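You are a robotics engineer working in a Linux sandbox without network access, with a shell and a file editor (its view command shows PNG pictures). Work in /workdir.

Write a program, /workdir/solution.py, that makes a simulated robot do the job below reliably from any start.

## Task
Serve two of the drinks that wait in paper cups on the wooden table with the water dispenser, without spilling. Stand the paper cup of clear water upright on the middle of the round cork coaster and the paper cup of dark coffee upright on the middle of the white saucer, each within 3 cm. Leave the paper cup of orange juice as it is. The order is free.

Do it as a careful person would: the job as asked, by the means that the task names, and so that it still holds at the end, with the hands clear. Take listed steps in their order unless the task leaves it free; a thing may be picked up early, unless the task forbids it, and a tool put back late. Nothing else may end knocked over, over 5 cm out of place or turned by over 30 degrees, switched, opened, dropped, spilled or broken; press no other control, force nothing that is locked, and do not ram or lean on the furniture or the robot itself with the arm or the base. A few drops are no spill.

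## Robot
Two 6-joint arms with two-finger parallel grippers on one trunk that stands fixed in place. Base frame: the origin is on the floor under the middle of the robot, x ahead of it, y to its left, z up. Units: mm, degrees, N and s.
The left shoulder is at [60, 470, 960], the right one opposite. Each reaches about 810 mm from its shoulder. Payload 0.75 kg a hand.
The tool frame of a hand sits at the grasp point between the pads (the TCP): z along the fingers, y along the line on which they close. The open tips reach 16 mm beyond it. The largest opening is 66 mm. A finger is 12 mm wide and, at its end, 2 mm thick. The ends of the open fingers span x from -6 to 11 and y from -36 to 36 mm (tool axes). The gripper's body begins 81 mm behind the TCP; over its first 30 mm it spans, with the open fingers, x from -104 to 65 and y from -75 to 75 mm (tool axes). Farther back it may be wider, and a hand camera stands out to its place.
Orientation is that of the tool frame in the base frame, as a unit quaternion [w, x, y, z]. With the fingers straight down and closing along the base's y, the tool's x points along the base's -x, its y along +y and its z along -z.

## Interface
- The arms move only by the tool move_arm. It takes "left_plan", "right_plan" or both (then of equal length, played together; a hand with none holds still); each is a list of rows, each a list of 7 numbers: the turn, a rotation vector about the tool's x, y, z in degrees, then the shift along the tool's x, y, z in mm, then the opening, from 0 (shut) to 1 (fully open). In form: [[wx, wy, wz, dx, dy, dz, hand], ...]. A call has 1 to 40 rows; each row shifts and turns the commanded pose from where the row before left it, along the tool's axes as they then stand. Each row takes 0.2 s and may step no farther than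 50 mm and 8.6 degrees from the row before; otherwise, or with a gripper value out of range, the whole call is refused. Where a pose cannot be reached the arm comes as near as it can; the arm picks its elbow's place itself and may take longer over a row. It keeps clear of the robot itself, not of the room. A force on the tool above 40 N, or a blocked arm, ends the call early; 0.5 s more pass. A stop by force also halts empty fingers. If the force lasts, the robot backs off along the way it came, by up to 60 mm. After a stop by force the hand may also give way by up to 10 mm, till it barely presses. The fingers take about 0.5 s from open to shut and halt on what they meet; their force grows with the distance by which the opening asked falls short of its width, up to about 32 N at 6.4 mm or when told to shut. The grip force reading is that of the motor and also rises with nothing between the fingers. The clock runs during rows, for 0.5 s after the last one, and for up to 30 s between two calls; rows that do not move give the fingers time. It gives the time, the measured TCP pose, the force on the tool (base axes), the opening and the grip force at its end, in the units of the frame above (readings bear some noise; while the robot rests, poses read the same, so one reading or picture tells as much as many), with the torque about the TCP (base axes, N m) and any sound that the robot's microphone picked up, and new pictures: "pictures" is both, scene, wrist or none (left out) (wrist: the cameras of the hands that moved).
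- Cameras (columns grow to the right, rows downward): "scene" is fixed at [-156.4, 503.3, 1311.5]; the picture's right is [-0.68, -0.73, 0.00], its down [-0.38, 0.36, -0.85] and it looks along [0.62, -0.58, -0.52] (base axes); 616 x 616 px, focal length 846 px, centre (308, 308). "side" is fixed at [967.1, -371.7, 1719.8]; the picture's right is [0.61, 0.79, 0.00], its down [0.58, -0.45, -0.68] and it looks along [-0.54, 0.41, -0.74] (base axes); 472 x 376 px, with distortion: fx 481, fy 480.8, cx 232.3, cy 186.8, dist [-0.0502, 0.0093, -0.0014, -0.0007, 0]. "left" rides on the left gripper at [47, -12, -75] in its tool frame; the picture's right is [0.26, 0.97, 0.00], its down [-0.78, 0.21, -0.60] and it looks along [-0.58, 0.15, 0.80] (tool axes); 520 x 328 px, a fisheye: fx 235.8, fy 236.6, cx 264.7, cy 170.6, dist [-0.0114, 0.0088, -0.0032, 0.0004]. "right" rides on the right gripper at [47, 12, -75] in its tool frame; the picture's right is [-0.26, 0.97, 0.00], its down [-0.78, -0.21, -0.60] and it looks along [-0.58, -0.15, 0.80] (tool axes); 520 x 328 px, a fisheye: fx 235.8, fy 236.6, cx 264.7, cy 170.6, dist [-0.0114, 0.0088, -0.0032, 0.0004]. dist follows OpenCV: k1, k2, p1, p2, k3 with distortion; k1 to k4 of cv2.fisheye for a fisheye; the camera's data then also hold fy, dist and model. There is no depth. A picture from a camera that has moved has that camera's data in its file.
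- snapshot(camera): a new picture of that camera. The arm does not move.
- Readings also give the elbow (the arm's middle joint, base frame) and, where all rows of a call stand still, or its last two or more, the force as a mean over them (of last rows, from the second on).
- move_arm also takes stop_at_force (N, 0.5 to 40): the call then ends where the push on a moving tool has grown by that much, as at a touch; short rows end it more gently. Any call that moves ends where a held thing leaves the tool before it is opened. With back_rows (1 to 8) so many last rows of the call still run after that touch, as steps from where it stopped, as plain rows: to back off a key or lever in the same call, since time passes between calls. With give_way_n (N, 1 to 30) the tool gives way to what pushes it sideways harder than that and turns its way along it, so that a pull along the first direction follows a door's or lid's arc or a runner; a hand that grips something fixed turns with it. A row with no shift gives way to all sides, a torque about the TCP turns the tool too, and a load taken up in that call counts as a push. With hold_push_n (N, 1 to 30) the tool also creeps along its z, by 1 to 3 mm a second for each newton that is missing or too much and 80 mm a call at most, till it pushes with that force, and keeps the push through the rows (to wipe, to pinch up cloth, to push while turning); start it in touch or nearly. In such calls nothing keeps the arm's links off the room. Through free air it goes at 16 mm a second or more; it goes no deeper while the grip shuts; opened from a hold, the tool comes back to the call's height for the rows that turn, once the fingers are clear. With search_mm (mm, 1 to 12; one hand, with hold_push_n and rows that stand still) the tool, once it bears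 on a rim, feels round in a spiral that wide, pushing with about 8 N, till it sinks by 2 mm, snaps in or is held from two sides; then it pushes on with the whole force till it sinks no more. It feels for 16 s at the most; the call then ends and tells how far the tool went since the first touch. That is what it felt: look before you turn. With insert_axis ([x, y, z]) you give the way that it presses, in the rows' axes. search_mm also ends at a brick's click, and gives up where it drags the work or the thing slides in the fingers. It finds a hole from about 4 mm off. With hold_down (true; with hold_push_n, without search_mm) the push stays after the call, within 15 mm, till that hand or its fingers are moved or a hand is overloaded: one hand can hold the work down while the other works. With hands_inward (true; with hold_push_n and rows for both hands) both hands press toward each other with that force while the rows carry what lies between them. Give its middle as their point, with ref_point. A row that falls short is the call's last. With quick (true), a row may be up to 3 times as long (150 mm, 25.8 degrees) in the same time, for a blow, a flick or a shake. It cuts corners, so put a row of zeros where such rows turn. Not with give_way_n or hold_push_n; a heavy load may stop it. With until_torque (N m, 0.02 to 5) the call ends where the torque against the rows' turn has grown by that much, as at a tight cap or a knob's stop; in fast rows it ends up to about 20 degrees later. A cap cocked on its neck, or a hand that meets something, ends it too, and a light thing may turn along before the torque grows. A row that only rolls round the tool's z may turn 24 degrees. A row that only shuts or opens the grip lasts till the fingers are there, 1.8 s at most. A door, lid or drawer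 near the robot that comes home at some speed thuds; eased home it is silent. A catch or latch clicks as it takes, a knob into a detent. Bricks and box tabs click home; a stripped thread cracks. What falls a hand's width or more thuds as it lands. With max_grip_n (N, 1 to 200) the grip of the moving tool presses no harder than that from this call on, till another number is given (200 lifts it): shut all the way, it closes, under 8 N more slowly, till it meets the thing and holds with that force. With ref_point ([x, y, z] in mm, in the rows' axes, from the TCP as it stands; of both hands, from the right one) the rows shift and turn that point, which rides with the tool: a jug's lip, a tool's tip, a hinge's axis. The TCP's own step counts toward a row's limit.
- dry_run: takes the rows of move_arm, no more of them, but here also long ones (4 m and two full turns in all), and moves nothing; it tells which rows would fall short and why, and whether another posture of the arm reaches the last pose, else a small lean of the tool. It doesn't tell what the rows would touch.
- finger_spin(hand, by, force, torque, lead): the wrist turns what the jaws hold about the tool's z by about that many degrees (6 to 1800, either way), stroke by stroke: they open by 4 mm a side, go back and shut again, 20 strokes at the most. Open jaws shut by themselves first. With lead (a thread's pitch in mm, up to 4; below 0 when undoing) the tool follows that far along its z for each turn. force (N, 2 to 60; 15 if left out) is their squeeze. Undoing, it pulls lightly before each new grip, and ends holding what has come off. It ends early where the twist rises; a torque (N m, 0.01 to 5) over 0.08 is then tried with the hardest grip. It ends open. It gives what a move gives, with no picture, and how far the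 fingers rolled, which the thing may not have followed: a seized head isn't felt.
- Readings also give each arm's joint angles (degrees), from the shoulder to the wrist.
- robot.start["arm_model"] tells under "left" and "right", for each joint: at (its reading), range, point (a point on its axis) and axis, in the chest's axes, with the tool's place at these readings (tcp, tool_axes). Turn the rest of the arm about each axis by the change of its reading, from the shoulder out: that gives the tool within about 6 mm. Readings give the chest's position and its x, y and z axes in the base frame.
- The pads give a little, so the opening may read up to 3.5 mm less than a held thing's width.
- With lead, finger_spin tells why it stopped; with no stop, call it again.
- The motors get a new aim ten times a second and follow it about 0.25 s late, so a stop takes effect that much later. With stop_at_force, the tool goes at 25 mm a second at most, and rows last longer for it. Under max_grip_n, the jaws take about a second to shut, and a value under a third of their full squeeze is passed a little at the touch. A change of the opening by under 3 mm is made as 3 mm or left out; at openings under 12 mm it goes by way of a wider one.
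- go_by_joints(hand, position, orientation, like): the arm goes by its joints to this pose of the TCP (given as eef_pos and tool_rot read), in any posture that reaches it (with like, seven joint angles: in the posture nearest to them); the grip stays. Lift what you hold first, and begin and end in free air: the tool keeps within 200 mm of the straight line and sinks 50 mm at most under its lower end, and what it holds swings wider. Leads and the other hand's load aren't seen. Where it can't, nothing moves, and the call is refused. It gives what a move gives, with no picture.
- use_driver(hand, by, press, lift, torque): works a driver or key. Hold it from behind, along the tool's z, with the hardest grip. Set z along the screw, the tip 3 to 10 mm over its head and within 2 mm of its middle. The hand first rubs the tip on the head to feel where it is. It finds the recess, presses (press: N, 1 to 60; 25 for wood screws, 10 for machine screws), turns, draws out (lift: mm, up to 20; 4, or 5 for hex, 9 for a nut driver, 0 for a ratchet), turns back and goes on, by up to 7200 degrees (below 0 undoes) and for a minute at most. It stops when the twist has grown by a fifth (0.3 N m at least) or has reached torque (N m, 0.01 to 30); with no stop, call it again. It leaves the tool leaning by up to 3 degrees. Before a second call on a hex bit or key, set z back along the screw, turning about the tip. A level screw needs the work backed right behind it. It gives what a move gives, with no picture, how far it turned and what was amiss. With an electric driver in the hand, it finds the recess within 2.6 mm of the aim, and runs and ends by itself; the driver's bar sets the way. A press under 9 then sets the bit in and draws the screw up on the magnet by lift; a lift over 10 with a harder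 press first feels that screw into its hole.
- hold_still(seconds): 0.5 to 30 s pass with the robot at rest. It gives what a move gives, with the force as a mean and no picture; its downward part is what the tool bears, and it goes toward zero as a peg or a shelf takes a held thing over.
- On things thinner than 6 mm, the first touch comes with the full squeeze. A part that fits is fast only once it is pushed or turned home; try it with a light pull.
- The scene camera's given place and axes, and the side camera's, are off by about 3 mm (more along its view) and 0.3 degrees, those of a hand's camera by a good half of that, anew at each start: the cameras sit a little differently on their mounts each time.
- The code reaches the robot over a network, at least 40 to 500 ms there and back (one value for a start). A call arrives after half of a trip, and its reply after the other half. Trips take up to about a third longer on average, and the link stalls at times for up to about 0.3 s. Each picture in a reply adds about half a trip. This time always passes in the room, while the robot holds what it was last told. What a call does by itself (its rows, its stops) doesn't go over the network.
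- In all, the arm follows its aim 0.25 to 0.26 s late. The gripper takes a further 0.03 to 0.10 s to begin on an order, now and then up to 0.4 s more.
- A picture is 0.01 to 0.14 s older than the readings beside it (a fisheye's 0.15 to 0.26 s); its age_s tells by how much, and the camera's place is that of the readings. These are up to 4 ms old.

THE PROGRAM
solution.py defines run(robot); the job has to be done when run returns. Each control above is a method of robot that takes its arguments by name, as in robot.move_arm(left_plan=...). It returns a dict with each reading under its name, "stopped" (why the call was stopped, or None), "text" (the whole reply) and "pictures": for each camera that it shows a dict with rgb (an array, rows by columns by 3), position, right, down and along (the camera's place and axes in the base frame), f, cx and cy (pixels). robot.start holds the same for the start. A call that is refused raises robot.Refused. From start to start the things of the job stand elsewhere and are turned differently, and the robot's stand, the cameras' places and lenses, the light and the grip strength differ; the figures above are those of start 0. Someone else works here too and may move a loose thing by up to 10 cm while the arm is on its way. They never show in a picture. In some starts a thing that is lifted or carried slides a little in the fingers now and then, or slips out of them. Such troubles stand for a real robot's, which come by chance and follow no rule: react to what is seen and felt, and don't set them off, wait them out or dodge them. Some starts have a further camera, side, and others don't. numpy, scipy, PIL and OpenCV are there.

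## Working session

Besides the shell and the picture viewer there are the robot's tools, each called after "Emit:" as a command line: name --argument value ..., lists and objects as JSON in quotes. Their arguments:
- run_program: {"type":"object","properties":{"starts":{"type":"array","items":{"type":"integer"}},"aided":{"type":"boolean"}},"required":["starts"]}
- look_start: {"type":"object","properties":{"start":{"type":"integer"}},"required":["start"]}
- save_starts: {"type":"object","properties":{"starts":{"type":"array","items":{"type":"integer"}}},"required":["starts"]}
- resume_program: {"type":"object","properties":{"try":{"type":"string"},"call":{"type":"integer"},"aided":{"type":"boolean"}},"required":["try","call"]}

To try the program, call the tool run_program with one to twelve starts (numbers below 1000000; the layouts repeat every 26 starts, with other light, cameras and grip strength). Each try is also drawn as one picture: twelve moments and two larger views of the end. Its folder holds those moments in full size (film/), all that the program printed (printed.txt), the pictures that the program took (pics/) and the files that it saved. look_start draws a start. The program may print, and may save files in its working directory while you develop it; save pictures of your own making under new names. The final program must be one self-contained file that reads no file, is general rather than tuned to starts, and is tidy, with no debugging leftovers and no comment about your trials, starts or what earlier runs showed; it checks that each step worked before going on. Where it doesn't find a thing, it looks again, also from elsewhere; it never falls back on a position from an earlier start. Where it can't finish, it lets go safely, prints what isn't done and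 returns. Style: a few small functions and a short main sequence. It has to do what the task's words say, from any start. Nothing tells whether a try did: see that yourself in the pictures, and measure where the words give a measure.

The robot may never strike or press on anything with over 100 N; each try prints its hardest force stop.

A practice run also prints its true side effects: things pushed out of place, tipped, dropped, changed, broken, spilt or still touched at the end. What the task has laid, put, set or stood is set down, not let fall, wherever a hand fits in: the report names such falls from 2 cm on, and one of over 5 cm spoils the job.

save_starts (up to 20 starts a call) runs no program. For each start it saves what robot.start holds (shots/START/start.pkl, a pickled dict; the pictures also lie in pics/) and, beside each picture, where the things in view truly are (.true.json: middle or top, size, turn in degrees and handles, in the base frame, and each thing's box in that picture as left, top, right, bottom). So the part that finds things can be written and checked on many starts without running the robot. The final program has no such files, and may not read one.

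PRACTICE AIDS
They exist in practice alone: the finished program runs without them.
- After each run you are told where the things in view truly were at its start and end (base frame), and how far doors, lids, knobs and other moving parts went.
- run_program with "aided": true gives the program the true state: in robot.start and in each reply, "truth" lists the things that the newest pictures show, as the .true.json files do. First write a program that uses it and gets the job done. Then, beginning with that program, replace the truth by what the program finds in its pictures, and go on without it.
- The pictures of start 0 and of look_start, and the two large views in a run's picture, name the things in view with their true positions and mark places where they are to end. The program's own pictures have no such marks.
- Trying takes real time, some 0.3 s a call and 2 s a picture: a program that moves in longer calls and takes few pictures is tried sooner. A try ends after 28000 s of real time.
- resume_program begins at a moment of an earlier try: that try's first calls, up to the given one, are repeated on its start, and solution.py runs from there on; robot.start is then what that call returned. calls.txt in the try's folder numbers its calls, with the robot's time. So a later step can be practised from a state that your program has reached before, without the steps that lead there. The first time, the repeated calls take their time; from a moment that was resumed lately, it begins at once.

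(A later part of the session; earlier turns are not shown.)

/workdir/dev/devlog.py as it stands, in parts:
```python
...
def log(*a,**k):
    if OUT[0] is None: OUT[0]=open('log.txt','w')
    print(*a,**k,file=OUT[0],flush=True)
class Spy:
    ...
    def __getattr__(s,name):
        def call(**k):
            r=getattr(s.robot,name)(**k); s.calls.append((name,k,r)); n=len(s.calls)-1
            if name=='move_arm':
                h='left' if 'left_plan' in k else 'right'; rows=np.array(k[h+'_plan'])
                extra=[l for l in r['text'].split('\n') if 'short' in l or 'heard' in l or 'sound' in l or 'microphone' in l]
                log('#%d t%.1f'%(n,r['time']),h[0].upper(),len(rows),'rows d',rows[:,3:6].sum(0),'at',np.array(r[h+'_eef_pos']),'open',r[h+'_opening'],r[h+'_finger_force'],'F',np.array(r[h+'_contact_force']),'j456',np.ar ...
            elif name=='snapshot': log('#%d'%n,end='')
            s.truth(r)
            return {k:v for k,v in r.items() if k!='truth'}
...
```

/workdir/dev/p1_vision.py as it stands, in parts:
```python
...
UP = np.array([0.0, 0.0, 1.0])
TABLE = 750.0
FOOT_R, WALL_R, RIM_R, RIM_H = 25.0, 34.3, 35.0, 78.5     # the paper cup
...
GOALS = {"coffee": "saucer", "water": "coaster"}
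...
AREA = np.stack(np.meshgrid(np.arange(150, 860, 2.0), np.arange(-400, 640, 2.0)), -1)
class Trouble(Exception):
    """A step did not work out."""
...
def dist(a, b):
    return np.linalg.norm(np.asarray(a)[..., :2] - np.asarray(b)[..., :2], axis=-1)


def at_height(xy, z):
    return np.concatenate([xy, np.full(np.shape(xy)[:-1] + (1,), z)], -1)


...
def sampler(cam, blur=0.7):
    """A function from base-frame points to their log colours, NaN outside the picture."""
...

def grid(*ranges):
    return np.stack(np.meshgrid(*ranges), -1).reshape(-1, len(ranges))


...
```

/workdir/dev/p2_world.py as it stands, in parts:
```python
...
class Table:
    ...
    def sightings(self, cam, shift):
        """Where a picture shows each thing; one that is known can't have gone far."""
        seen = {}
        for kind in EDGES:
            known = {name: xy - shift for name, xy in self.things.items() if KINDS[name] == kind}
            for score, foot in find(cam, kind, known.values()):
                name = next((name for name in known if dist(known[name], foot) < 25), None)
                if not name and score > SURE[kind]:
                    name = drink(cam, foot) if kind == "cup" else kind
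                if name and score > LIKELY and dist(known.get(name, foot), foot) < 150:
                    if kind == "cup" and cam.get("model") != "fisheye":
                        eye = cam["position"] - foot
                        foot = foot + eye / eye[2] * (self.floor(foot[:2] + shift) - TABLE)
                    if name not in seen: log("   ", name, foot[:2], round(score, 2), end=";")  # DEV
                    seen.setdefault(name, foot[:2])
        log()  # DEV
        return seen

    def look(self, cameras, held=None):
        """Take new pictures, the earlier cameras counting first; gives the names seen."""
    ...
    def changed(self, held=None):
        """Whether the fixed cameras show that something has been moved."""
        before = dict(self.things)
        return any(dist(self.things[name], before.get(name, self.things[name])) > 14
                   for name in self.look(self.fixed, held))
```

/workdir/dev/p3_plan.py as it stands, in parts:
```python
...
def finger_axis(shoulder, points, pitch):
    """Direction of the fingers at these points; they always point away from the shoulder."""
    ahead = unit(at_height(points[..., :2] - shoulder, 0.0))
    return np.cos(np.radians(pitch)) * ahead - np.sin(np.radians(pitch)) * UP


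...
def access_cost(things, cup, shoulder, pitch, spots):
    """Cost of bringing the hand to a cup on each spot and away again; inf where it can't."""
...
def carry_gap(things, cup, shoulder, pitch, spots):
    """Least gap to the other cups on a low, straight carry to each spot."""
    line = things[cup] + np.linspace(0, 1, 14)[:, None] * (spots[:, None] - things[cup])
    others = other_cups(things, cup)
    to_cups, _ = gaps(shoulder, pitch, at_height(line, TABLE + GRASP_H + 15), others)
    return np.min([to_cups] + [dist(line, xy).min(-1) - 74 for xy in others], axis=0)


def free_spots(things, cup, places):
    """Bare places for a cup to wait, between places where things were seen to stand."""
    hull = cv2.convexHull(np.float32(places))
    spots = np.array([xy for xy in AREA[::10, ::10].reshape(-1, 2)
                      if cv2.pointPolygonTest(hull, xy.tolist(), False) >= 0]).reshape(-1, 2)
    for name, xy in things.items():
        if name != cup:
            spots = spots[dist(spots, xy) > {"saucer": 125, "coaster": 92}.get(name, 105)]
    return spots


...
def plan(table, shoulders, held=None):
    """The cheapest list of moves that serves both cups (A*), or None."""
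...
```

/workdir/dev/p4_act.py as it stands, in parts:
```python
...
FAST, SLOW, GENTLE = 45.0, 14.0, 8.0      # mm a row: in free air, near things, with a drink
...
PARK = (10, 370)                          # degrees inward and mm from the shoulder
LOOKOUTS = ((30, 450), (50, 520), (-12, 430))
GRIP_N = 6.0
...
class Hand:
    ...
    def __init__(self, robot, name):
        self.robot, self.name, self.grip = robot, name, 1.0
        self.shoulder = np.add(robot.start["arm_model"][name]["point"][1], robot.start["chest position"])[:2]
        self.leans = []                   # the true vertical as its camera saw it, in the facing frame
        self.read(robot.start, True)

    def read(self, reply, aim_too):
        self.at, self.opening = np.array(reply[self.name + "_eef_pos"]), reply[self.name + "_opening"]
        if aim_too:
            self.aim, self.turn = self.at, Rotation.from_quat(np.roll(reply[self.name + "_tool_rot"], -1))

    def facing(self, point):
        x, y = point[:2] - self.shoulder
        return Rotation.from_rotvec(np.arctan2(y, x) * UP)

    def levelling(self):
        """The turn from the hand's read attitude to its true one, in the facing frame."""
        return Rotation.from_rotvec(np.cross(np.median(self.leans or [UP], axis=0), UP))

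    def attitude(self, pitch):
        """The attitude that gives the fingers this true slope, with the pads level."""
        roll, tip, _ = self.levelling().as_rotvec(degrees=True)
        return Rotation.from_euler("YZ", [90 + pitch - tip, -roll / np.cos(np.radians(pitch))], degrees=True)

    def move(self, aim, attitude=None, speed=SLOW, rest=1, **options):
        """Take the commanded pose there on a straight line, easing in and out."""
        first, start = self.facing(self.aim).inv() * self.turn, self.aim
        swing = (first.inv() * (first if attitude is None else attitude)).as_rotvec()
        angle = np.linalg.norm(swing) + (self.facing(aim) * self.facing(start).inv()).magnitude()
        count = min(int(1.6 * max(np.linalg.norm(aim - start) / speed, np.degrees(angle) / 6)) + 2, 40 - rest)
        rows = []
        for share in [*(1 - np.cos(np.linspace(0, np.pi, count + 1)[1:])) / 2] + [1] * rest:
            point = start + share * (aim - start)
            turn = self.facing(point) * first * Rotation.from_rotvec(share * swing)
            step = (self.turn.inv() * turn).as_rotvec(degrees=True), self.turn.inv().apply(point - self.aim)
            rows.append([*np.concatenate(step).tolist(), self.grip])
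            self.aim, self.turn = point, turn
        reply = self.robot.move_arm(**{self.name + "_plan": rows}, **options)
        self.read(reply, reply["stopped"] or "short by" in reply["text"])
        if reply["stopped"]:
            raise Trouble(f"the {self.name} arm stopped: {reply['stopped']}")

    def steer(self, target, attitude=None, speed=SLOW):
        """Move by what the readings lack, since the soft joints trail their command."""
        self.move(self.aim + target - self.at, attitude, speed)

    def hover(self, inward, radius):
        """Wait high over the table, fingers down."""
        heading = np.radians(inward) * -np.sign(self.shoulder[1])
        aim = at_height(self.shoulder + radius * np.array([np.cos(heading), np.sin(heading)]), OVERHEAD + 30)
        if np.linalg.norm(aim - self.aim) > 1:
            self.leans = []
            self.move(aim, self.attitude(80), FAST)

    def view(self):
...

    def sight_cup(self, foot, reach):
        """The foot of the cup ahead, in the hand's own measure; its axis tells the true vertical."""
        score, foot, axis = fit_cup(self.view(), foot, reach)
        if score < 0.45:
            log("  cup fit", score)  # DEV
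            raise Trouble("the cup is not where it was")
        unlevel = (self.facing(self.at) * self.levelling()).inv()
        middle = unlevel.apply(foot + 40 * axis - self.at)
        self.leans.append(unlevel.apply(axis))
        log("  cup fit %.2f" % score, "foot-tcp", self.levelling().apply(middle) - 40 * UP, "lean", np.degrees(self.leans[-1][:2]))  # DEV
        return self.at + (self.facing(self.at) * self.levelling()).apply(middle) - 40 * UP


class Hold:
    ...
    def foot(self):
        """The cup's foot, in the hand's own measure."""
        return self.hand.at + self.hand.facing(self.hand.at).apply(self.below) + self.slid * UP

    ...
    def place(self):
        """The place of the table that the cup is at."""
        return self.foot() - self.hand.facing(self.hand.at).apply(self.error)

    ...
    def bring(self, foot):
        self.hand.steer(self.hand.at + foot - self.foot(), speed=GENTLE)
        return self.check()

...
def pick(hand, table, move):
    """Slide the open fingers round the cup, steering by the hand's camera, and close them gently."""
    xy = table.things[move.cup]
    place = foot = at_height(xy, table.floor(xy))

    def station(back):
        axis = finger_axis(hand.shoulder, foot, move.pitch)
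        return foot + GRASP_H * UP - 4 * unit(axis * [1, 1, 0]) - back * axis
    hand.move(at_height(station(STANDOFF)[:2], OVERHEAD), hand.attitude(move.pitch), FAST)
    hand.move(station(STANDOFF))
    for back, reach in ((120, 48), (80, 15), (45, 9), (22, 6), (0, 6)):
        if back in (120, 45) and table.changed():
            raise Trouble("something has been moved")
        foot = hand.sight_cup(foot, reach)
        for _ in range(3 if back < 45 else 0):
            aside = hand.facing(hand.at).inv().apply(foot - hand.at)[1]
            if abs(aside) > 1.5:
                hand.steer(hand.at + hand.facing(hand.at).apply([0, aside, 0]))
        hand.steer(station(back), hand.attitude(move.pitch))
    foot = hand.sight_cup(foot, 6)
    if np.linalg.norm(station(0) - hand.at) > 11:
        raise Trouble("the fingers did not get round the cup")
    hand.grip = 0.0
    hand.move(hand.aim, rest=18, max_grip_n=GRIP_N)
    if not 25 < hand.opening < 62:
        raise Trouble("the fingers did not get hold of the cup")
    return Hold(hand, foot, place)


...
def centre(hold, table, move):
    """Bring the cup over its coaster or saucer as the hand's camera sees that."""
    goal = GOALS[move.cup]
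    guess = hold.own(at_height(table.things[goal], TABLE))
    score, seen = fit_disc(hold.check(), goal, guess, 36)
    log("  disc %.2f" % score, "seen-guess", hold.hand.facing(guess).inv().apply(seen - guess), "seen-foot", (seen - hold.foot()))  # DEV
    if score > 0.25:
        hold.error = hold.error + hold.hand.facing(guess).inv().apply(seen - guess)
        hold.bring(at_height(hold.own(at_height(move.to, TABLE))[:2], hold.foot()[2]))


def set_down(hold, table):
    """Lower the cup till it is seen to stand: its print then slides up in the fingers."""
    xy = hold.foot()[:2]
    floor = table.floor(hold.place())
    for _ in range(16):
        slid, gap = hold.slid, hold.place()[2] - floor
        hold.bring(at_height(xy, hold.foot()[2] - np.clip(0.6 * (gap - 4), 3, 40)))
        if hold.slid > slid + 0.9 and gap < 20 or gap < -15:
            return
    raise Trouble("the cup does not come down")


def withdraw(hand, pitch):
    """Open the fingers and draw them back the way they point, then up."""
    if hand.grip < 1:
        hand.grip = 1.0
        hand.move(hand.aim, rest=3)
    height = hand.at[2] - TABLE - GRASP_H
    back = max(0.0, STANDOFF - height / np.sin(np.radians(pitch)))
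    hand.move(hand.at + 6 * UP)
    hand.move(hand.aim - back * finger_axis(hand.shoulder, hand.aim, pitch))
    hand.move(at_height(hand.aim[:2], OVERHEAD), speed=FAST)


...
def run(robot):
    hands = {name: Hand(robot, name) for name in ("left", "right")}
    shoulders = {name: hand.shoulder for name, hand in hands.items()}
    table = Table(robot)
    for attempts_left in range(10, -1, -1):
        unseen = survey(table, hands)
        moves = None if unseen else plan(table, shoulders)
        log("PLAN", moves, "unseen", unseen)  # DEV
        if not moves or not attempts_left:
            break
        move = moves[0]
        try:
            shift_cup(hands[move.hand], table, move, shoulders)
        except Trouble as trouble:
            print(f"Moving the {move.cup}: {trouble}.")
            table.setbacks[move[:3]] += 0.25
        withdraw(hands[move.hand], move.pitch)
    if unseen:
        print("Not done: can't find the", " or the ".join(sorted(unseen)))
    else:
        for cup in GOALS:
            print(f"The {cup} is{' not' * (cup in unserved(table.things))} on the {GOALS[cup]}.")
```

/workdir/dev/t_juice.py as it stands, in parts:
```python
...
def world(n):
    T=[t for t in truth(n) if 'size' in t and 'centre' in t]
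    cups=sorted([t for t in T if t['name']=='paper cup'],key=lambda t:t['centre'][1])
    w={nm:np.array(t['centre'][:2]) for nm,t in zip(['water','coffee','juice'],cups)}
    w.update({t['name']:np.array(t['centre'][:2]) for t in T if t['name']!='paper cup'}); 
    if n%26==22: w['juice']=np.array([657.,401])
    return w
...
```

```bash
cd /workdir/dev; cp stub.py ../solution.py; python3 - <<'EOF'
def sub(f,pairs):
    s=open(f).read()
    for a,b in pairs:
        assert s.count(a)==1,(f,a,s.count(a))
        s=s.replace(a,b)
    open(f,'w').write(s)
sub('p1_vision.py',[('''def grid(*ranges):''','''def find_juice(cam):
    """(score, place) of the largest bright orange patch at the height of a cup's mouth."""
    red, green, blue = np.moveaxis(sampler(cam)(at_height(AREA, TABLE + RIM_H - 10)), -1, 0)
    share = cv2.GaussianBlur(np.float32((red - blue > 1.1) & (green - blue > 0.65) & (red > 4)), (0, 0), 8)
    return share.max(), AREA.reshape(-1, 2)[share.argmax()]


def grid(*ranges):''')])
sub('p2_world.py',[('''        log()  # DEV
        return seen''','''        score, xy = find_juice(cam)
        if score > 0.18:
            if "juice" not in seen: log("    juice~", xy, round(score, 2), end=";")  # DEV
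            seen.setdefault("juice", xy)
        log()  # DEV
        return seen'''),
('''        return any(dist(self.things[name], before.get(name, self.things[name])) > 14
                   for name in self.look(self.fixed, held))''','''        return any(dist(self.things[name], before[name]) > (40 if name == "juice" else 14)
                   for name in self.look(self.fixed, held) & set(before))''')])
sub('p3_plan.py',[('''    hull = cv2.convexHull(np.float32(places))
''','''    hull = cv2.convexHull(np.float32(0.92 * np.array(places) + 0.08 * np.mean(places, axis=0)))
'''),('{"saucer": 125, "coaster": 92}','{"saucer": 125, "coaster": 92, "juice": 125}')])
sub('p4_act.py',[('LOOKOUTS = ((30, 450), (50, 520), (-12, 430))','LOOKOUTS = ((30, 450), (50, 520))'),
('''    def move(self, aim, attitude=None, speed=SLOW, rest=1, **options):
        """Take the commanded pose there on a straight line, easing in and out."""
        first, start = self.facing(self.aim).inv() * self.turn, self.aim
        swing = (first.inv() * (first if attitude is None else attitude)).as_rotvec()
''','''    def rows(self, aim, attitude, speed, rest):
        """Rows that take the commanded pose there on a straight line, easing in and out."""
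        first, start = self.facing(self.aim).inv() * self.turn, self.aim
        swing = (first.inv() * attitude).as_rotvec()
'''),
('''        reply = self.robot.move_arm(**{self.name + "_plan": rows}, **options)
        self.read(reply, reply["stopped"] or "short by" in reply["text"])
        if reply["stopped"]:
            raise Trouble(f"the {self.name} arm stopped: {reply['stopped']}")
''','''        return rows

    def move(self, aim, speed=SLOW, rest=1, **options):
        """Command this place; a call that falls short is taken up again from where it ended."""
        for _ in range(3):
            plan_rows = {self.name + "_plan": self.rows(aim, self.attitude(), speed, rest)}
            reply = self.robot.move_arm(**plan_rows, **options)
            short = "short by" in reply["text"]
            self.read(reply, short or reply["stopped"])
            if reply["stopped"]:
                raise Trouble(f"the {self.name} arm was {reply['stopped']}")
            if not short:
                return
'''),
('''    def steer(self, target, attitude=None, speed=SLOW):''','''    def steer(self, target, speed=SLOW):'''),
('self.move(self.aim + target - self.at, attitude, speed)','self.move(self.aim + target - self.at, speed)'),
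('''    def attitude(self, pitch):
        """The attitude that gives the fingers this true slope, with the pads level."""
        roll, tip, _ = self.levelling().as_rotvec(degrees=True)
        return Rotation.from_euler("YZ", [90 + pitch - tip, -roll / np.cos(np.radians(pitch))], degrees=True)
''','''    def attitude(self):
        """The attitude, in the facing frame, that truly gives the fingers their slope and level pads."""
        roll, tip, _ = self.levelling().as_rotvec(degrees=True)
        roll /= np.cos(np.radians(self.pitch))
        return Rotation.from_euler("YZ", [90 + self.pitch - tip, -roll], degrees=True)
'''),
('self.robot, self.name, self.grip = robot, name, 1.0','self.robot, self.name, self.grip, self.pitch = robot, name, 1.0, 90.0'),
('''        if np.linalg.norm(aim - self.aim) > 1:
            self.leans = []
            self.move(aim, self.attitude(80), FAST)
''','''        if np.linalg.norm(aim - self.aim) < 1:
            return
        self.leans, self.pitch = [], 80.0
        turn = self.facing(aim) * self.attitude()
        try:
            reply = self.robot.go_by_joints(hand=self.name, position=aim.tolist(), like=[0, 0, 0, 100, 0, 65, 0],
                                            orientation=np.roll(turn.as_quat(), 1).tolist())
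        except self.robot.Refused:
            return self.move(aim, FAST)
        self.aim, self.turn = aim, turn
        self.read(reply, reply["stopped"])
'''),
('if score < 0.45:\n','if score < (0.45 if reach > 10 else 0.3):\n'),
('''        axis = finger_axis(hand.shoulder, foot, move.pitch)
''','''        axis = finger_axis(hand.shoulder, foot, hand.pitch)
'''),
('''    place = foot = at_height(xy, table.floor(xy))
''','''    place = foot = at_height(xy, table.floor(xy))
    hand.pitch = move.pitch
'''),
('OVERHEAD), hand.attitude(move.pitch), FAST)','OVERHEAD), FAST)'),
('hand.steer(station(back), hand.attitude(move.pitch))','hand.steer(station(back))'),
('''    foot = hand.sight_cup(foot, 6)
    if np.linalg.norm''','''    foot = hand.sight_cup(foot, 6, False)
    if np.linalg.norm'''),
('def sight_cup(self, foot, reach):','def sight_cup(self, foot, reach, level=True):'),
('''        self.leans.append(unlevel.apply(axis))
''','''        self.leans += [unlevel.apply(axis)] * level
'''),
('np.degrees(self.leans[-1][:2])','np.degrees(unlevel.apply(axis)[:2])'),
('self.hand.steer(self.hand.at + foot - self.foot(), speed=GENTLE)','self.hand.steer(self.hand.at + foot - self.foot(), GENTLE)'),
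('''"seen-foot", (seen - hold.foot()))  # DEV''','''"seen-foot", (seen - hold.foot()), "guess-foot", (guess - hold.foot()))  # DEV'''),
('''    xy = hold.foot()[:2]
    floor = table.floor(hold.place())
    for _ in range(16):
        slid, gap = hold.slid, hold.place()[2] - floor
        hold.bring(at_height(xy, hold.foot()[2] - np.clip(0.6 * (gap - 4), 3, 40)))
        if hold.slid > slid + 0.9 and gap < 20 or gap < -15:
            return
''','''    xy, floor, hanging = hold.foot()[:2], table.floor(hold.place()), []
    for _ in range(20):
        gap = hold.place()[2] - floor
        if hold.slid > min(hanging[-3:], default=np.inf) + 1.2 and gap < 14 or gap < -15:
            return
        hanging.append(hold.slid)
        hold.bring(at_height(xy, hold.foot()[2] - np.clip(0.6 * (gap - 4), 3, 40)))
'''),
('def withdraw(hand, pitch):','def withdraw(hand):'),
('np.sin(np.radians(pitch)))\n    hand.move(hand.at','np.sin(np.radians(hand.pitch)))\n    hand.move(hand.at'),
('hand.move(hand.at + 6 * UP)','hand.move(hand.aim + 10 * UP)'),
('finger_axis(hand.shoulder, hand.aim, pitch))','finger_axis(hand.shoulder, hand.aim, hand.pitch))'),
('OVERHEAD), speed=FAST)','OVERHEAD), FAST)'),
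('withdraw(hands[move.hand], move.pitch)','withdraw(hands[move.hand])'),
])
s=open('devlog.py').read()
s=s.replace("if name=='move_arm':\n                h='left' if 'left_plan' in k else 'right'; rows=np.array(k[h+'_plan'])","if name in('move_arm','go_by_joints'):\n                h=k.get('hand') or ('left' if 'left_plan' in k else 'right'); rows=np.array(k.get(h+'_plan',np.zeros((0,7))))")
open('devlog.py','w').write(s)
EOF
cat > t_plan.py <<'EOF'
from p3_plan import *
from t_juice import world
import time,sys
np.set_printoptions(suppress=True,precision=0,linewidth=170)
SH={'left':np.array([60,470.]),'right':np.array([60,-470.])}
class T:
    def __init__(s,w,extra=()): s.things=w; s.places=list(w.values())+list(extra); s.setbacks=Counter()
def show(w,P):
    o=[]; w=dict(w)
    for m in P or []:
        a=(w,m.cup,SH[m.hand],m.pitch); off=dist(m.to,w[GOALS[m.cup]])
        o.append('%s/%s/%d %s r%d>%d c%.1f,%.1f g%d'%(m.cup[0],m.hand[0].upper(),m.pitch,'goal+%d'%off if off<20 else m.to,dist(w[m.cup],SH[m.hand]),dist(m.to,SH[m.hand]),access_cost(*a,w[m.cup][None])[0],access_cost(*a,m.to[None])[0],carry_gap(*a,m.to[None])[0]))
        w[m.cup]=m.to
    return ' | '.join(o)
if __name__=='__main__':
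    for n in range(26):
        w=world(n); t=time.time(); P=plan(T(w),SH)
        if not P or len(P)!=2 or n==6: print(n,'%.1fs'%(time.time()-t),show(w,P))
EOF
python3 t_plan.py
```

```text
4 3.2s c/L/38 goal+0 r572>484 c0.0,0.0 g61 | w/L/44 [550.  60.] r685>638 c0.0,0.0 g47 | w/R/38 goal+0 r721>628 c0.5,0.0 g37
6 5.1s w/R/38 goal+0 r685>569 c0.0,0.0 g47 | c/L/50 goal+12 r443>417 c0.0,0.6 g70
10 1.0s c/L/38 [570. 300.] r512>537 c0.0,0.0 g60 | w/L/38 goal+0 r632>657 c0.2,0.0 g28 | c/L/38 goal+0 r537>482 c0.0,0.0 g60
11 4.3s c/L/38 goal+0 r500>444 c0.0,0.0 g126 | w/L/44 [570.  40.] r671>667 c0.0,0.0 g71 | w/R/38 goal+0 r721>672 c0.4,0.0 g104
12 2.3s w/L/44 [570.  40.] r688>667 c0.2,0.0 g36 | c/L/38 goal+0 r538>521 c0.0,0.0 g71 | w/R/38 goal+0 r721>637 c0.4,0.0 g29
13 0.7s c/L/38 goal+0 r534>441 c0.0,0.0 g88 | w/L/38 [570.  20.] r658>680 c0.0,0.0 g67 | w/R/38 goal+0 r707>638 c0.1,0.0 g121
15 4.5s c/L/38 [510. 240.] r499>505 c0.0,0.0 g99 | w/L/44 goal+0 r667>667 c0.0,0.0 g48 | c/L/38 goal+0 r505>515 c0.0,0.0 g78
16 0.9s c/L/38 goal+0 r529>467 c0.0,0.0 g113 | w/L/38 [590.  20.] r696>695 c0.0,0.0 g108 | w/R/38 goal+0 r721>649 c0.5,0.0 g131
17 0.4s c/L/38 goal+0 r520>450 c0.0,0.0 g86 | w/L/38 [570.  40.] r667>667 c0.0,0.0 g77 | w/R/38 goal+0 r721>608 c0.4,0.0 g106
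```

Emit:
run_program --starts '[32,39,40,41,42,43,44,45,46,47,48,49]' --aided true

```text
start 32: the program ran to its end; ended at 176 s after 146 calls; force stops 0; side effects: spilled 10 ml or g; cup was dropped, not set down; something was spilt; paper cup was let fall 11 cm into its place; picture: runs/011_start32/film.png
truly, at the start (base frame, mm): paper cup middle [475.0, 75.0, 790.0], turned -3.0 degrees; coaster top [376.0, 4.0, 756.0], turned 51.0 degrees; paper cup middle [398.0, 183.0, 790.0], turned 86.0 degrees; saucer top [267.0, 115.0, 756.0], turned -45.0 degrees; coaster middle [376.0, 4.0, 753.0], turned 51.0 degrees; saucer middle [267.0, 115.0, 760.0], turned -45.0 degrees; paper cup middle [521.0, 412.0, 790.0], turned -45.0 degrees; hot tap lever middle [763.0, -65.0, 913.0], turned to -0.0 degrees (shut 0.0, open 13.0)
truly, at the end (base frame, mm): paper cup middle [372.0, 9.0, 796.0], turned 1.0 degrees; coaster top [377.0, 5.0, 756.0], turned 51.0 degrees; paper cup middle [385.0, 225.0, 790.0], turned 103.0 degrees; saucer top [267.0, 115.0, 756.0], turned -45.0 degrees; paper cup middle [521.0, 412.0, 790.0], turned -45.0 degrees; saucer middle [267.0, 115.0, 760.0], turned -45.0 degrees
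truly, parts that move: hot tap lever turns from 0 (shut) to 13 (open) degrees: -0 at the start, -0 to -0 on the way, -0 at the end; cold tap lever turns from 0 (shut) to 13 (open) degrees: -0 at the start, -0 to -0 on the way, -0 at the end
Moving the coffee: the cup does not come down.
The coffee is not on the saucer.
The water is on the coaster.

start 39: the program ran to its end; ended at 207 s after 151 calls; force stops 0; side effects: none; picture: runs/011_start39/film.png
truly, at the start (base frame, mm): paper cup middle [584.0, 72.0, 790.0], turned -53.0 degrees; coaster top [565.0, -80.0, 756.0], turned -38.0 degrees; paper cup middle [538.0, 230.0, 790.0], turned 57.0 degrees; saucer top [355.0, 141.0, 756.0], turned -61.0 degrees; saucer middle [355.0, 141.0, 760.0], turned -61.0 degrees; coaster middle [565.0, -80.0, 753.0], turned -38.0 degrees; paper cup middle [622.0, 438.0, 790.0], turned -45.0 degrees
truly, at the end (base frame, mm): paper cup middle [565.0, -82.0, 796.0], turned -64.0 degrees; coaster top [565.0, -79.0, 756.0], turned -38.0 degrees; paper cup middle [354.0, 139.0, 796.0], turned 34.0 degrees; saucer top [355.0, 141.0, 756.0], turned -61.0 degrees; saucer middle [355.0, 141.0, 760.0], turned -61.0 degrees; coaster middle [565.0, -79.0, 753.0], turned -38.0 degrees
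truly, parts that move: hot tap lever turns from 0 (shut) to 13 (open) degrees: -0 at the start, -0 to -0 on the way, -0 at the end; cold tap lever turns from 0 (shut) to 13 (open) degrees: -0 at the start, -0 to -0 on the way, -0 at the end
The coffee is on the saucer.
The water is on the coaster.

start 40: the program ran to its end; ended at 166 s after 124 calls; force stops 0; side effects: none; picture: runs/011_start40/film.png
truly, at the start (base frame, mm): paper cup middle [555.0, 32.0, 790.0], turned 145.0 degrees; coaster top [451.0, -78.0, 756.0], turned 25.0 degrees; paper cup middle [453.0, 192.0, 790.0], turned -171.0 degrees; saucer top [350.0, 62.0, 756.0], turned 145.0 degrees; coaster middle [451.0, -78.0, 753.0], turned 25.0 degrees; saucer middle [350.0, 62.0, 760.0], turned 145.0 degrees; paper cup middle [562.0, 371.0, 790.0], turned -45.0 degrees
truly, at the end (base frame, mm): paper cup middle [455.0, -76.0, 796.0], turned 146.0 degrees; coaster top [452.0, -77.0, 756.0], turned 25.0 degrees; paper cup middle [353.0, 63.0, 796.0], turned 168.0 degrees; saucer top [350.0, 62.0, 756.0], turned 145.0 degrees; paper cup middle [562.0, 371.0, 790.0], turned -45.0 degrees; coaster middle [452.0, -77.0, 753.0], turned 25.0 degrees; saucer middle [350.0, 62.0, 760.0], turned 145.0 degrees
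truly, parts that move: hot tap lever turns from 0 (shut) to 13 (open) degrees: -0 at the start, -0 to -0 on the way, -0 at the end; cold tap lever turns from 0 (shut) to 13 (open) degrees: -0 at the start, -0 to -0 on the way, -0 at the end
The coffee is on the saucer.
The water is on the coaster.

start 41: the program ran to its end; ended at 241 s after 173 calls; force stops 0; side effects: none; picture: runs/011_start41/film.png
truly, at the start (base frame, mm): paper cup middle [593.0, 69.0, 790.0], turned 83.0 degrees; coaster top [488.0, -42.0, 756.0], turned 150.0 degrees; paper cup middle [481.0, 202.0, 790.0], turned 145.0 degrees; saucer top [381.0, 67.0, 756.0], turned 46.0 degrees; coaster middle [488.0, -42.0, 753.0], turned 150.0 degrees; saucer middle [381.0, 67.0, 760.0], turned 46.0 degrees; paper cup middle [619.0, 436.0, 790.0], turned -45.0 degrees; hot tap lever middle [798.0, -29.0, 913.0], turned to -0.0 degrees (shut 0.0, open 13.0)
truly, at the end (base frame, mm): paper cup middle [493.0, -57.0, 796.0], turned 71.0 degrees; coaster top [488.0, -42.0, 756.0], turned 150.0 degrees; paper cup middle [385.0, 59.0, 796.0], turned 123.0 degrees; saucer top [381.0, 67.0, 756.0], turned 45.0 degrees; paper cup middle [619.0, 436.0, 790.0], turned -45.0 degrees; saucer middle [381.0, 67.0, 760.0], turned 45.0 degrees; coaster middle [488.0, -42.0, 753.0], turned 150.0 degrees
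truly, parts that move: hot tap lever turns from 0 (shut) to 13 (open) degrees: -0 at the start, -0 to -0 on the way, -0 at the end; cold tap lever turns from 0 (shut) to 13 (open) degrees: -0 at the start, -0 to -0 on the way, -0 at the end
The coffee is on the saucer.
The water is on the coaster.

start 42: the program ran to its end; ended at 224 s after 176 calls; force stops 0; side effects: none; picture: runs/011_start42/film.png
truly, at the start (base frame, mm): paper cup middle [619.0, 54.0, 790.0], turned 41.0 degrees; coaster top [583.0, -85.0, 756.0], turned 124.0 degrees; paper cup middle [525.0, 216.0, 790.0], turned -160.0 degrees; saucer top [321.0, 82.0, 756.0], turned 27.0 degrees; saucer middle [321.0, 82.0, 760.0], turned 27.0 degrees; paper cup middle [622.0, 438.0, 790.0], turned -45.0 degrees; coaster middle [583.0, -85.0, 753.0], turned 124.0 degrees; hot tap lever middle [763.0, -65.0, 913.0], turned to -0.0 degrees (shut 0.0, open 13.0)
truly, at the end (base frame, mm): paper cup middle [587.0, -79.0, 796.0], turned 29.0 degrees; coaster top [583.0, -85.0, 756.0], turned 124.0 degrees; paper cup middle [320.0, 81.0, 796.0], turned 173.0 degrees; saucer top [321.0, 82.0, 756.0], turned 27.0 degrees; paper cup middle [622.0, 438.0, 790.0], turned -45.0 degrees; saucer middle [321.0, 82.0, 760.0], turned 27.0 degrees; coaster middle [583.0, -85.0, 753.0], turned 124.0 degrees
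truly, parts that move: hot tap lever turns from 0 (shut) to 13 (open) degrees: -0 at the start, -0 to -0 on the way, -0 at the end; cold tap lever turns from 0 (shut) to 13 (open) degrees: -0 at the start, -0 to -0 on the way, -0 at the end; dispenser power switch turns from -12 (shut) to 12 (open) degrees: -12 at the start, -12 to -12 on the way, -12 at the end; dispenser heat switch turns from -12 (shut) to 12 (open) degrees: -12 at the start, -12 to -12 on the way, -12 at the end
The coffee is on the saucer.
The water is on the coaster.

start 43: the program ran to its end; ended at 271 s after 175 calls; force stops 1, the hardest at 40 N; side effects: spilled 148 ml or g; cup is still touched; something was spilt; picture: runs/011_start43/film.png
truly, at the start (base frame, mm): paper cup middle [584.0, 57.0, 790.0], turned 10.0 degrees; coaster top [543.0, -100.0, 756.0], turned 120.0 degrees; paper cup middle [503.0, 196.0, 790.0], turned -172.0 degrees; saucer top [338.0, 115.0, 756.0], turned -45.0 degrees; saucer middle [338.0, 115.0, 760.0], turned -45.0 degrees; coaster middle [543.0, -100.0, 753.0], turned 120.0 degrees; paper cup middle [593.0, 412.0, 790.0], turned -45.0 degrees
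truly, at the end (base frame, mm): paper cup middle [416.0, -406.0, 927.0], turned -23.0 degrees; coaster top [551.0, -96.0, 756.0], turned 119.0 degrees; paper cup middle [333.0, 112.0, 796.0], turned 169.0 degrees; saucer top [338.0, 114.0, 756.0], turned -45.0 degrees; paper cup middle [593.0, 412.0, 790.0], turned -45.0 degrees; saucer middle [338.0, 114.0, 760.0], turned -45.0 degrees; coaster middle [551.0, -96.0, 753.0], turned 119.0 degrees
truly, parts that move: hot tap lever turns from 0 (shut) to 13 (open) degrees: -0 at the start, -0 to -0 on the way, -0 at the end; cold tap lever turns from 0 (shut) to 13 (open) degrees: -0 at the start, -0 to -0 on the way, -0 at the end
Moving the water: the right arm was stopped in row 3 (right hand): the force on the tool passed its limit at 40 N (the readings are from after the stop); the commanded pose is now the measured one.
Not done: can't find the water

start 44: the program ran to its end; ended at 149 s after 118 calls; force stops 0; side effects: none; picture: runs/011_start44/film.png
truly, at the start (base frame, mm): paper cup middle [580.0, -8.0, 790.0], turned 114.0 degrees; coaster top [480.0, -125.0, 756.0], turned 90.0 degrees; paper cup middle [462.0, 141.0, 790.0], turned -12.0 degrees; saucer top [313.0, 69.0, 756.0], turned -45.0 degrees; saucer middle [313.0, 69.0, 760.0], turned -45.0 degrees; coaster middle [480.0, -125.0, 753.0], turned 90.0 degrees; paper cup middle [568.0, 366.0, 790.0], turned -45.0 degrees
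truly, at the end (base frame, mm): paper cup middle [485.0, -126.0, 796.0], turned 114.0 degrees; coaster top [480.0, -125.0, 756.0], turned 90.0 degrees; paper cup middle [316.0, 71.0, 796.0], turned -26.0 degrees; saucer top [313.0, 69.0, 756.0], turned -45.0 degrees; paper cup middle [568.0, 366.0, 790.0], turned -45.0 degrees; coaster middle [480.0, -125.0, 753.0], turned 90.0 degrees; saucer middle [313.0, 69.0, 760.0], turned -45.0 degrees
truly, parts that move: hot tap lever turns from 0 (shut) to 13 (open) degrees: -0 at the start, -0 to -0 on the way, -0 at the end; cold tap lever turns from 0 (shut) to 13 (open) degrees: -0 at the start, -0 to -0 on the way, -0 at the end
The coffee is on the saucer.
The water is on the coaster.

start 45: the program ran to its end; ended at 172 s after 124 calls; force stops 0; side effects: none; picture: runs/011_start45/film.png
truly, at the start (base frame, mm): paper cup middle [581.0, 113.0, 790.0], turned 72.0 degrees; coaster top [513.0, -20.0, 756.0], turned -68.0 degrees; paper cup middle [486.0, 265.0, 790.0], turned -106.0 degrees; saucer top [402.0, 130.0, 756.0], turned -46.0 degrees; saucer middle [402.0, 130.0, 760.0], turned -46.0 degrees; coaster middle [513.0, -20.0, 753.0], turned -68.0 degrees; paper cup middle [626.0, 443.0, 790.0], turned -45.0 degrees
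truly, at the end (base frame, mm): paper cup middle [517.0, -24.0, 796.0], turned 58.0 degrees; coaster top [513.0, -20.0, 756.0], turned -69.0 degrees; paper cup middle [410.0, 123.0, 796.0], turned -125.0 degrees; saucer top [402.0, 130.0, 756.0], turned -46.0 degrees; paper cup middle [626.0, 443.0, 790.0], turned -45.0 degrees; saucer middle [402.0, 130.0, 760.0], turned -46.0 degrees
truly, parts that move: hot tap lever turns from 0 (shut) to 13 (open) degrees: -0 at the start, -0 to -0 on the way, -0 at the end; cold tap lever turns from 0 (shut) to 13 (open) degrees: -0 at the start, -0 to -0 on the way, -0 at the end
The coffee is on the saucer.
The water is on the coaster.

start 46: the program ran to its end; ended at 191 s after 119 calls; force stops 0; side effects: none; picture: runs/011_start46/film.png
truly, at the start (base frame, mm): paper cup middle [541.0, 81.0, 790.0], turned -174.0 degrees; coaster top [565.0, -100.0, 756.0], turned -32.0 degrees; paper cup middle [500.0, 220.0, 790.0], turned 43.0 degrees; saucer top [324.0, 147.0, 756.0], turned 122.0 degrees; saucer middle [324.0, 147.0, 760.0], turned 122.0 degrees; coaster middle [565.0, -100.0, 753.0], turned -32.0 degrees; paper cup middle [593.0, 409.0, 790.0], turned -45.0 degrees; hot tap lever middle [763.0, -65.0, 913.0], turned to -0.0 degrees (shut 0.0, open 13.0)
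truly, at the end (base frame, mm): paper cup middle [569.0, -100.0, 796.0], turned 173.0 degrees; coaster top [565.0, -100.0, 756.0], turned -32.0 degrees; paper cup middle [324.0, 146.0, 796.0], turned 21.0 degrees; saucer top [324.0, 147.0, 756.0], turned 122.0 degrees; paper cup middle [593.0, 409.0, 790.0], turned -45.0 degrees; saucer middle [324.0, 147.0, 760.0], turned 122.0 degrees; coaster middle [565.0, -100.0, 753.0], turned -32.0 degrees
truly, parts that move: hot tap lever turns from 0 (shut) to 13 (open) degrees: -0 at the start, -0 to -0 on the way, -0 at the end; cold tap lever turns from 0 (shut) to 13 (open) degrees: -0 at the start, -0 to -0 on the way, -0 at the end; dispenser power switch turns from -12 (shut) to 12 (open) degrees: -12 at the start, -12 to -12 on the way, -12 at the end
The coffee is on the saucer.
The water is on the coaster.

start 47: the program ran to its end; ended at 151 s after 121 calls; force stops 0; side effects: none; picture: runs/011_start47/film.png
truly, at the start (base frame, mm): paper cup middle [605.0, -30.0, 790.0], turned 23.0 degrees; coaster top [440.0, -92.0, 756.0], turned -140.0 degrees; paper cup middle [504.0, 226.0, 790.0], turned -17.0 degrees; saucer top [339.0, 43.0, 756.0], turned -45.0 degrees; coaster middle [440.0, -92.0, 753.0], turned -140.0 degrees; saucer middle [339.0, 43.0, 760.0], turned -45.0 degrees; paper cup middle [593.0, 340.0, 790.0], turned -45.0 degrees; hot tap lever middle [833.0, -136.0, 913.0], turned to -0.0 degrees (shut 0.0, open 13.0)
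truly, at the end (base frame, mm): paper cup middle [438.0, -92.0, 796.0], turned 30.0 degrees; coaster top [440.0, -92.0, 756.0], turned -140.0 degrees; paper cup middle [342.0, 29.0, 796.0], turned -46.0 degrees; saucer top [339.0, 43.0, 756.0], turned -45.0 degrees; paper cup middle [593.0, 340.0, 790.0], turned -45.0 degrees; coaster middle [440.0, -92.0, 753.0], turned -140.0 degrees; saucer middle [339.0, 43.0, 760.0], turned -45.0 degrees
truly, parts that move: hot tap lever turns from 0 (shut) to 13 (open) degrees: -0 at the start, -0 to -0 on the way, -0 at the end; cold tap lever turns from 0 (shut) to 13 (open) degrees: -0 at the start, -0 to -0 on the way, -0 at the end
The coffee is on the saucer.
The water is on the coaster.

start 48: the program ran to its end; ended at 171 s after 124 calls; force stops 0; side effects: none; picture: runs/011_start48/film.png
truly, at the start (base frame, mm): paper cup middle [596.0, 69.0, 790.0], turned 44.0 degrees; coaster top [491.0, -71.0, 756.0], turned -162.0 degrees; paper cup middle [537.0, 191.0, 790.0], turned -28.0 degrees; saucer top [349.0, 89.0, 756.0], turned 38.0 degrees; saucer middle [349.0, 89.0, 760.0], turned 38.0 degrees; coaster middle [491.0, -71.0, 753.0], turned -162.0 degrees; paper cup middle [653.0, 398.0, 790.0], turned -45.0 degrees
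truly, at the end (base frame, mm): paper cup middle [486.0, -72.0, 796.0], turned 28.0 degrees; coaster top [491.0, -71.0, 756.0], turned -162.0 degrees; paper cup middle [348.0, 83.0, 796.0], turned -47.0 degrees; saucer top [349.0, 89.0, 756.0], turned 38.0 degrees; paper cup middle [653.0, 398.0, 790.0], turned -45.0 degrees; saucer middle [349.0, 89.0, 760.0], turned 38.0 degrees; coaster middle [491.0, -71.0, 753.0], turned -162.0 degrees
truly, parts that move: hot tap lever turns from 0 (shut) to 13 (open) degrees: -0 at the start, -0 to -0 on the way, -0 at the end; cold tap lever turns from 0 (shut) to 13 (open) degrees: -0 at the start, -0 to -0 on the way, -0 at the end
The coffee is on the saucer.
The water is on the coaster.

start 49: the program ran to its end; ended at 152 s after 118 calls; force stops 0; side effects: none; picture: runs/011_start49/film.png
truly, at the start (base frame, mm): paper cup middle [612.0, 90.0, 790.0], turned 86.0 degrees; coaster top [519.0, -20.0, 756.0], turned -71.0 degrees; paper cup middle [489.0, 270.0, 790.0], turned -2.0 degrees; saucer top [381.0, 183.0, 756.0], turned 136.0 degrees; saucer middle [381.0, 183.0, 760.0], turned 136.0 degrees; coaster middle [519.0, -20.0, 753.0], turned -71.0 degrees; paper cup middle [650.0, 466.0, 790.0], turned -45.0 degrees
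truly, at the end (base frame, mm): paper cup middle [522.0, -24.0, 796.0], turned 74.0 degrees; coaster top [520.0, -20.0, 756.0], turned -71.0 degrees; paper cup middle [381.0, 183.0, 796.0], turned -18.0 degrees; saucer top [381.0, 183.0, 756.0], turned 136.0 degrees; paper cup middle [650.0, 466.0, 790.0], turned -45.0 degrees; saucer middle [381.0, 183.0, 760.0], turned 136.0 degrees
truly, parts that move: hot tap lever turns from 0 (shut) to 13 (open) degrees: -0 at the start, -0 to -0 on the way, -0 at the end; cold tap lever turns from 0 (shut) to 13 (open) degrees: -0 at the start, -0 to -0 on the way, -0 at the end
The coffee is on the saucer.
The water is on the coaster.
```

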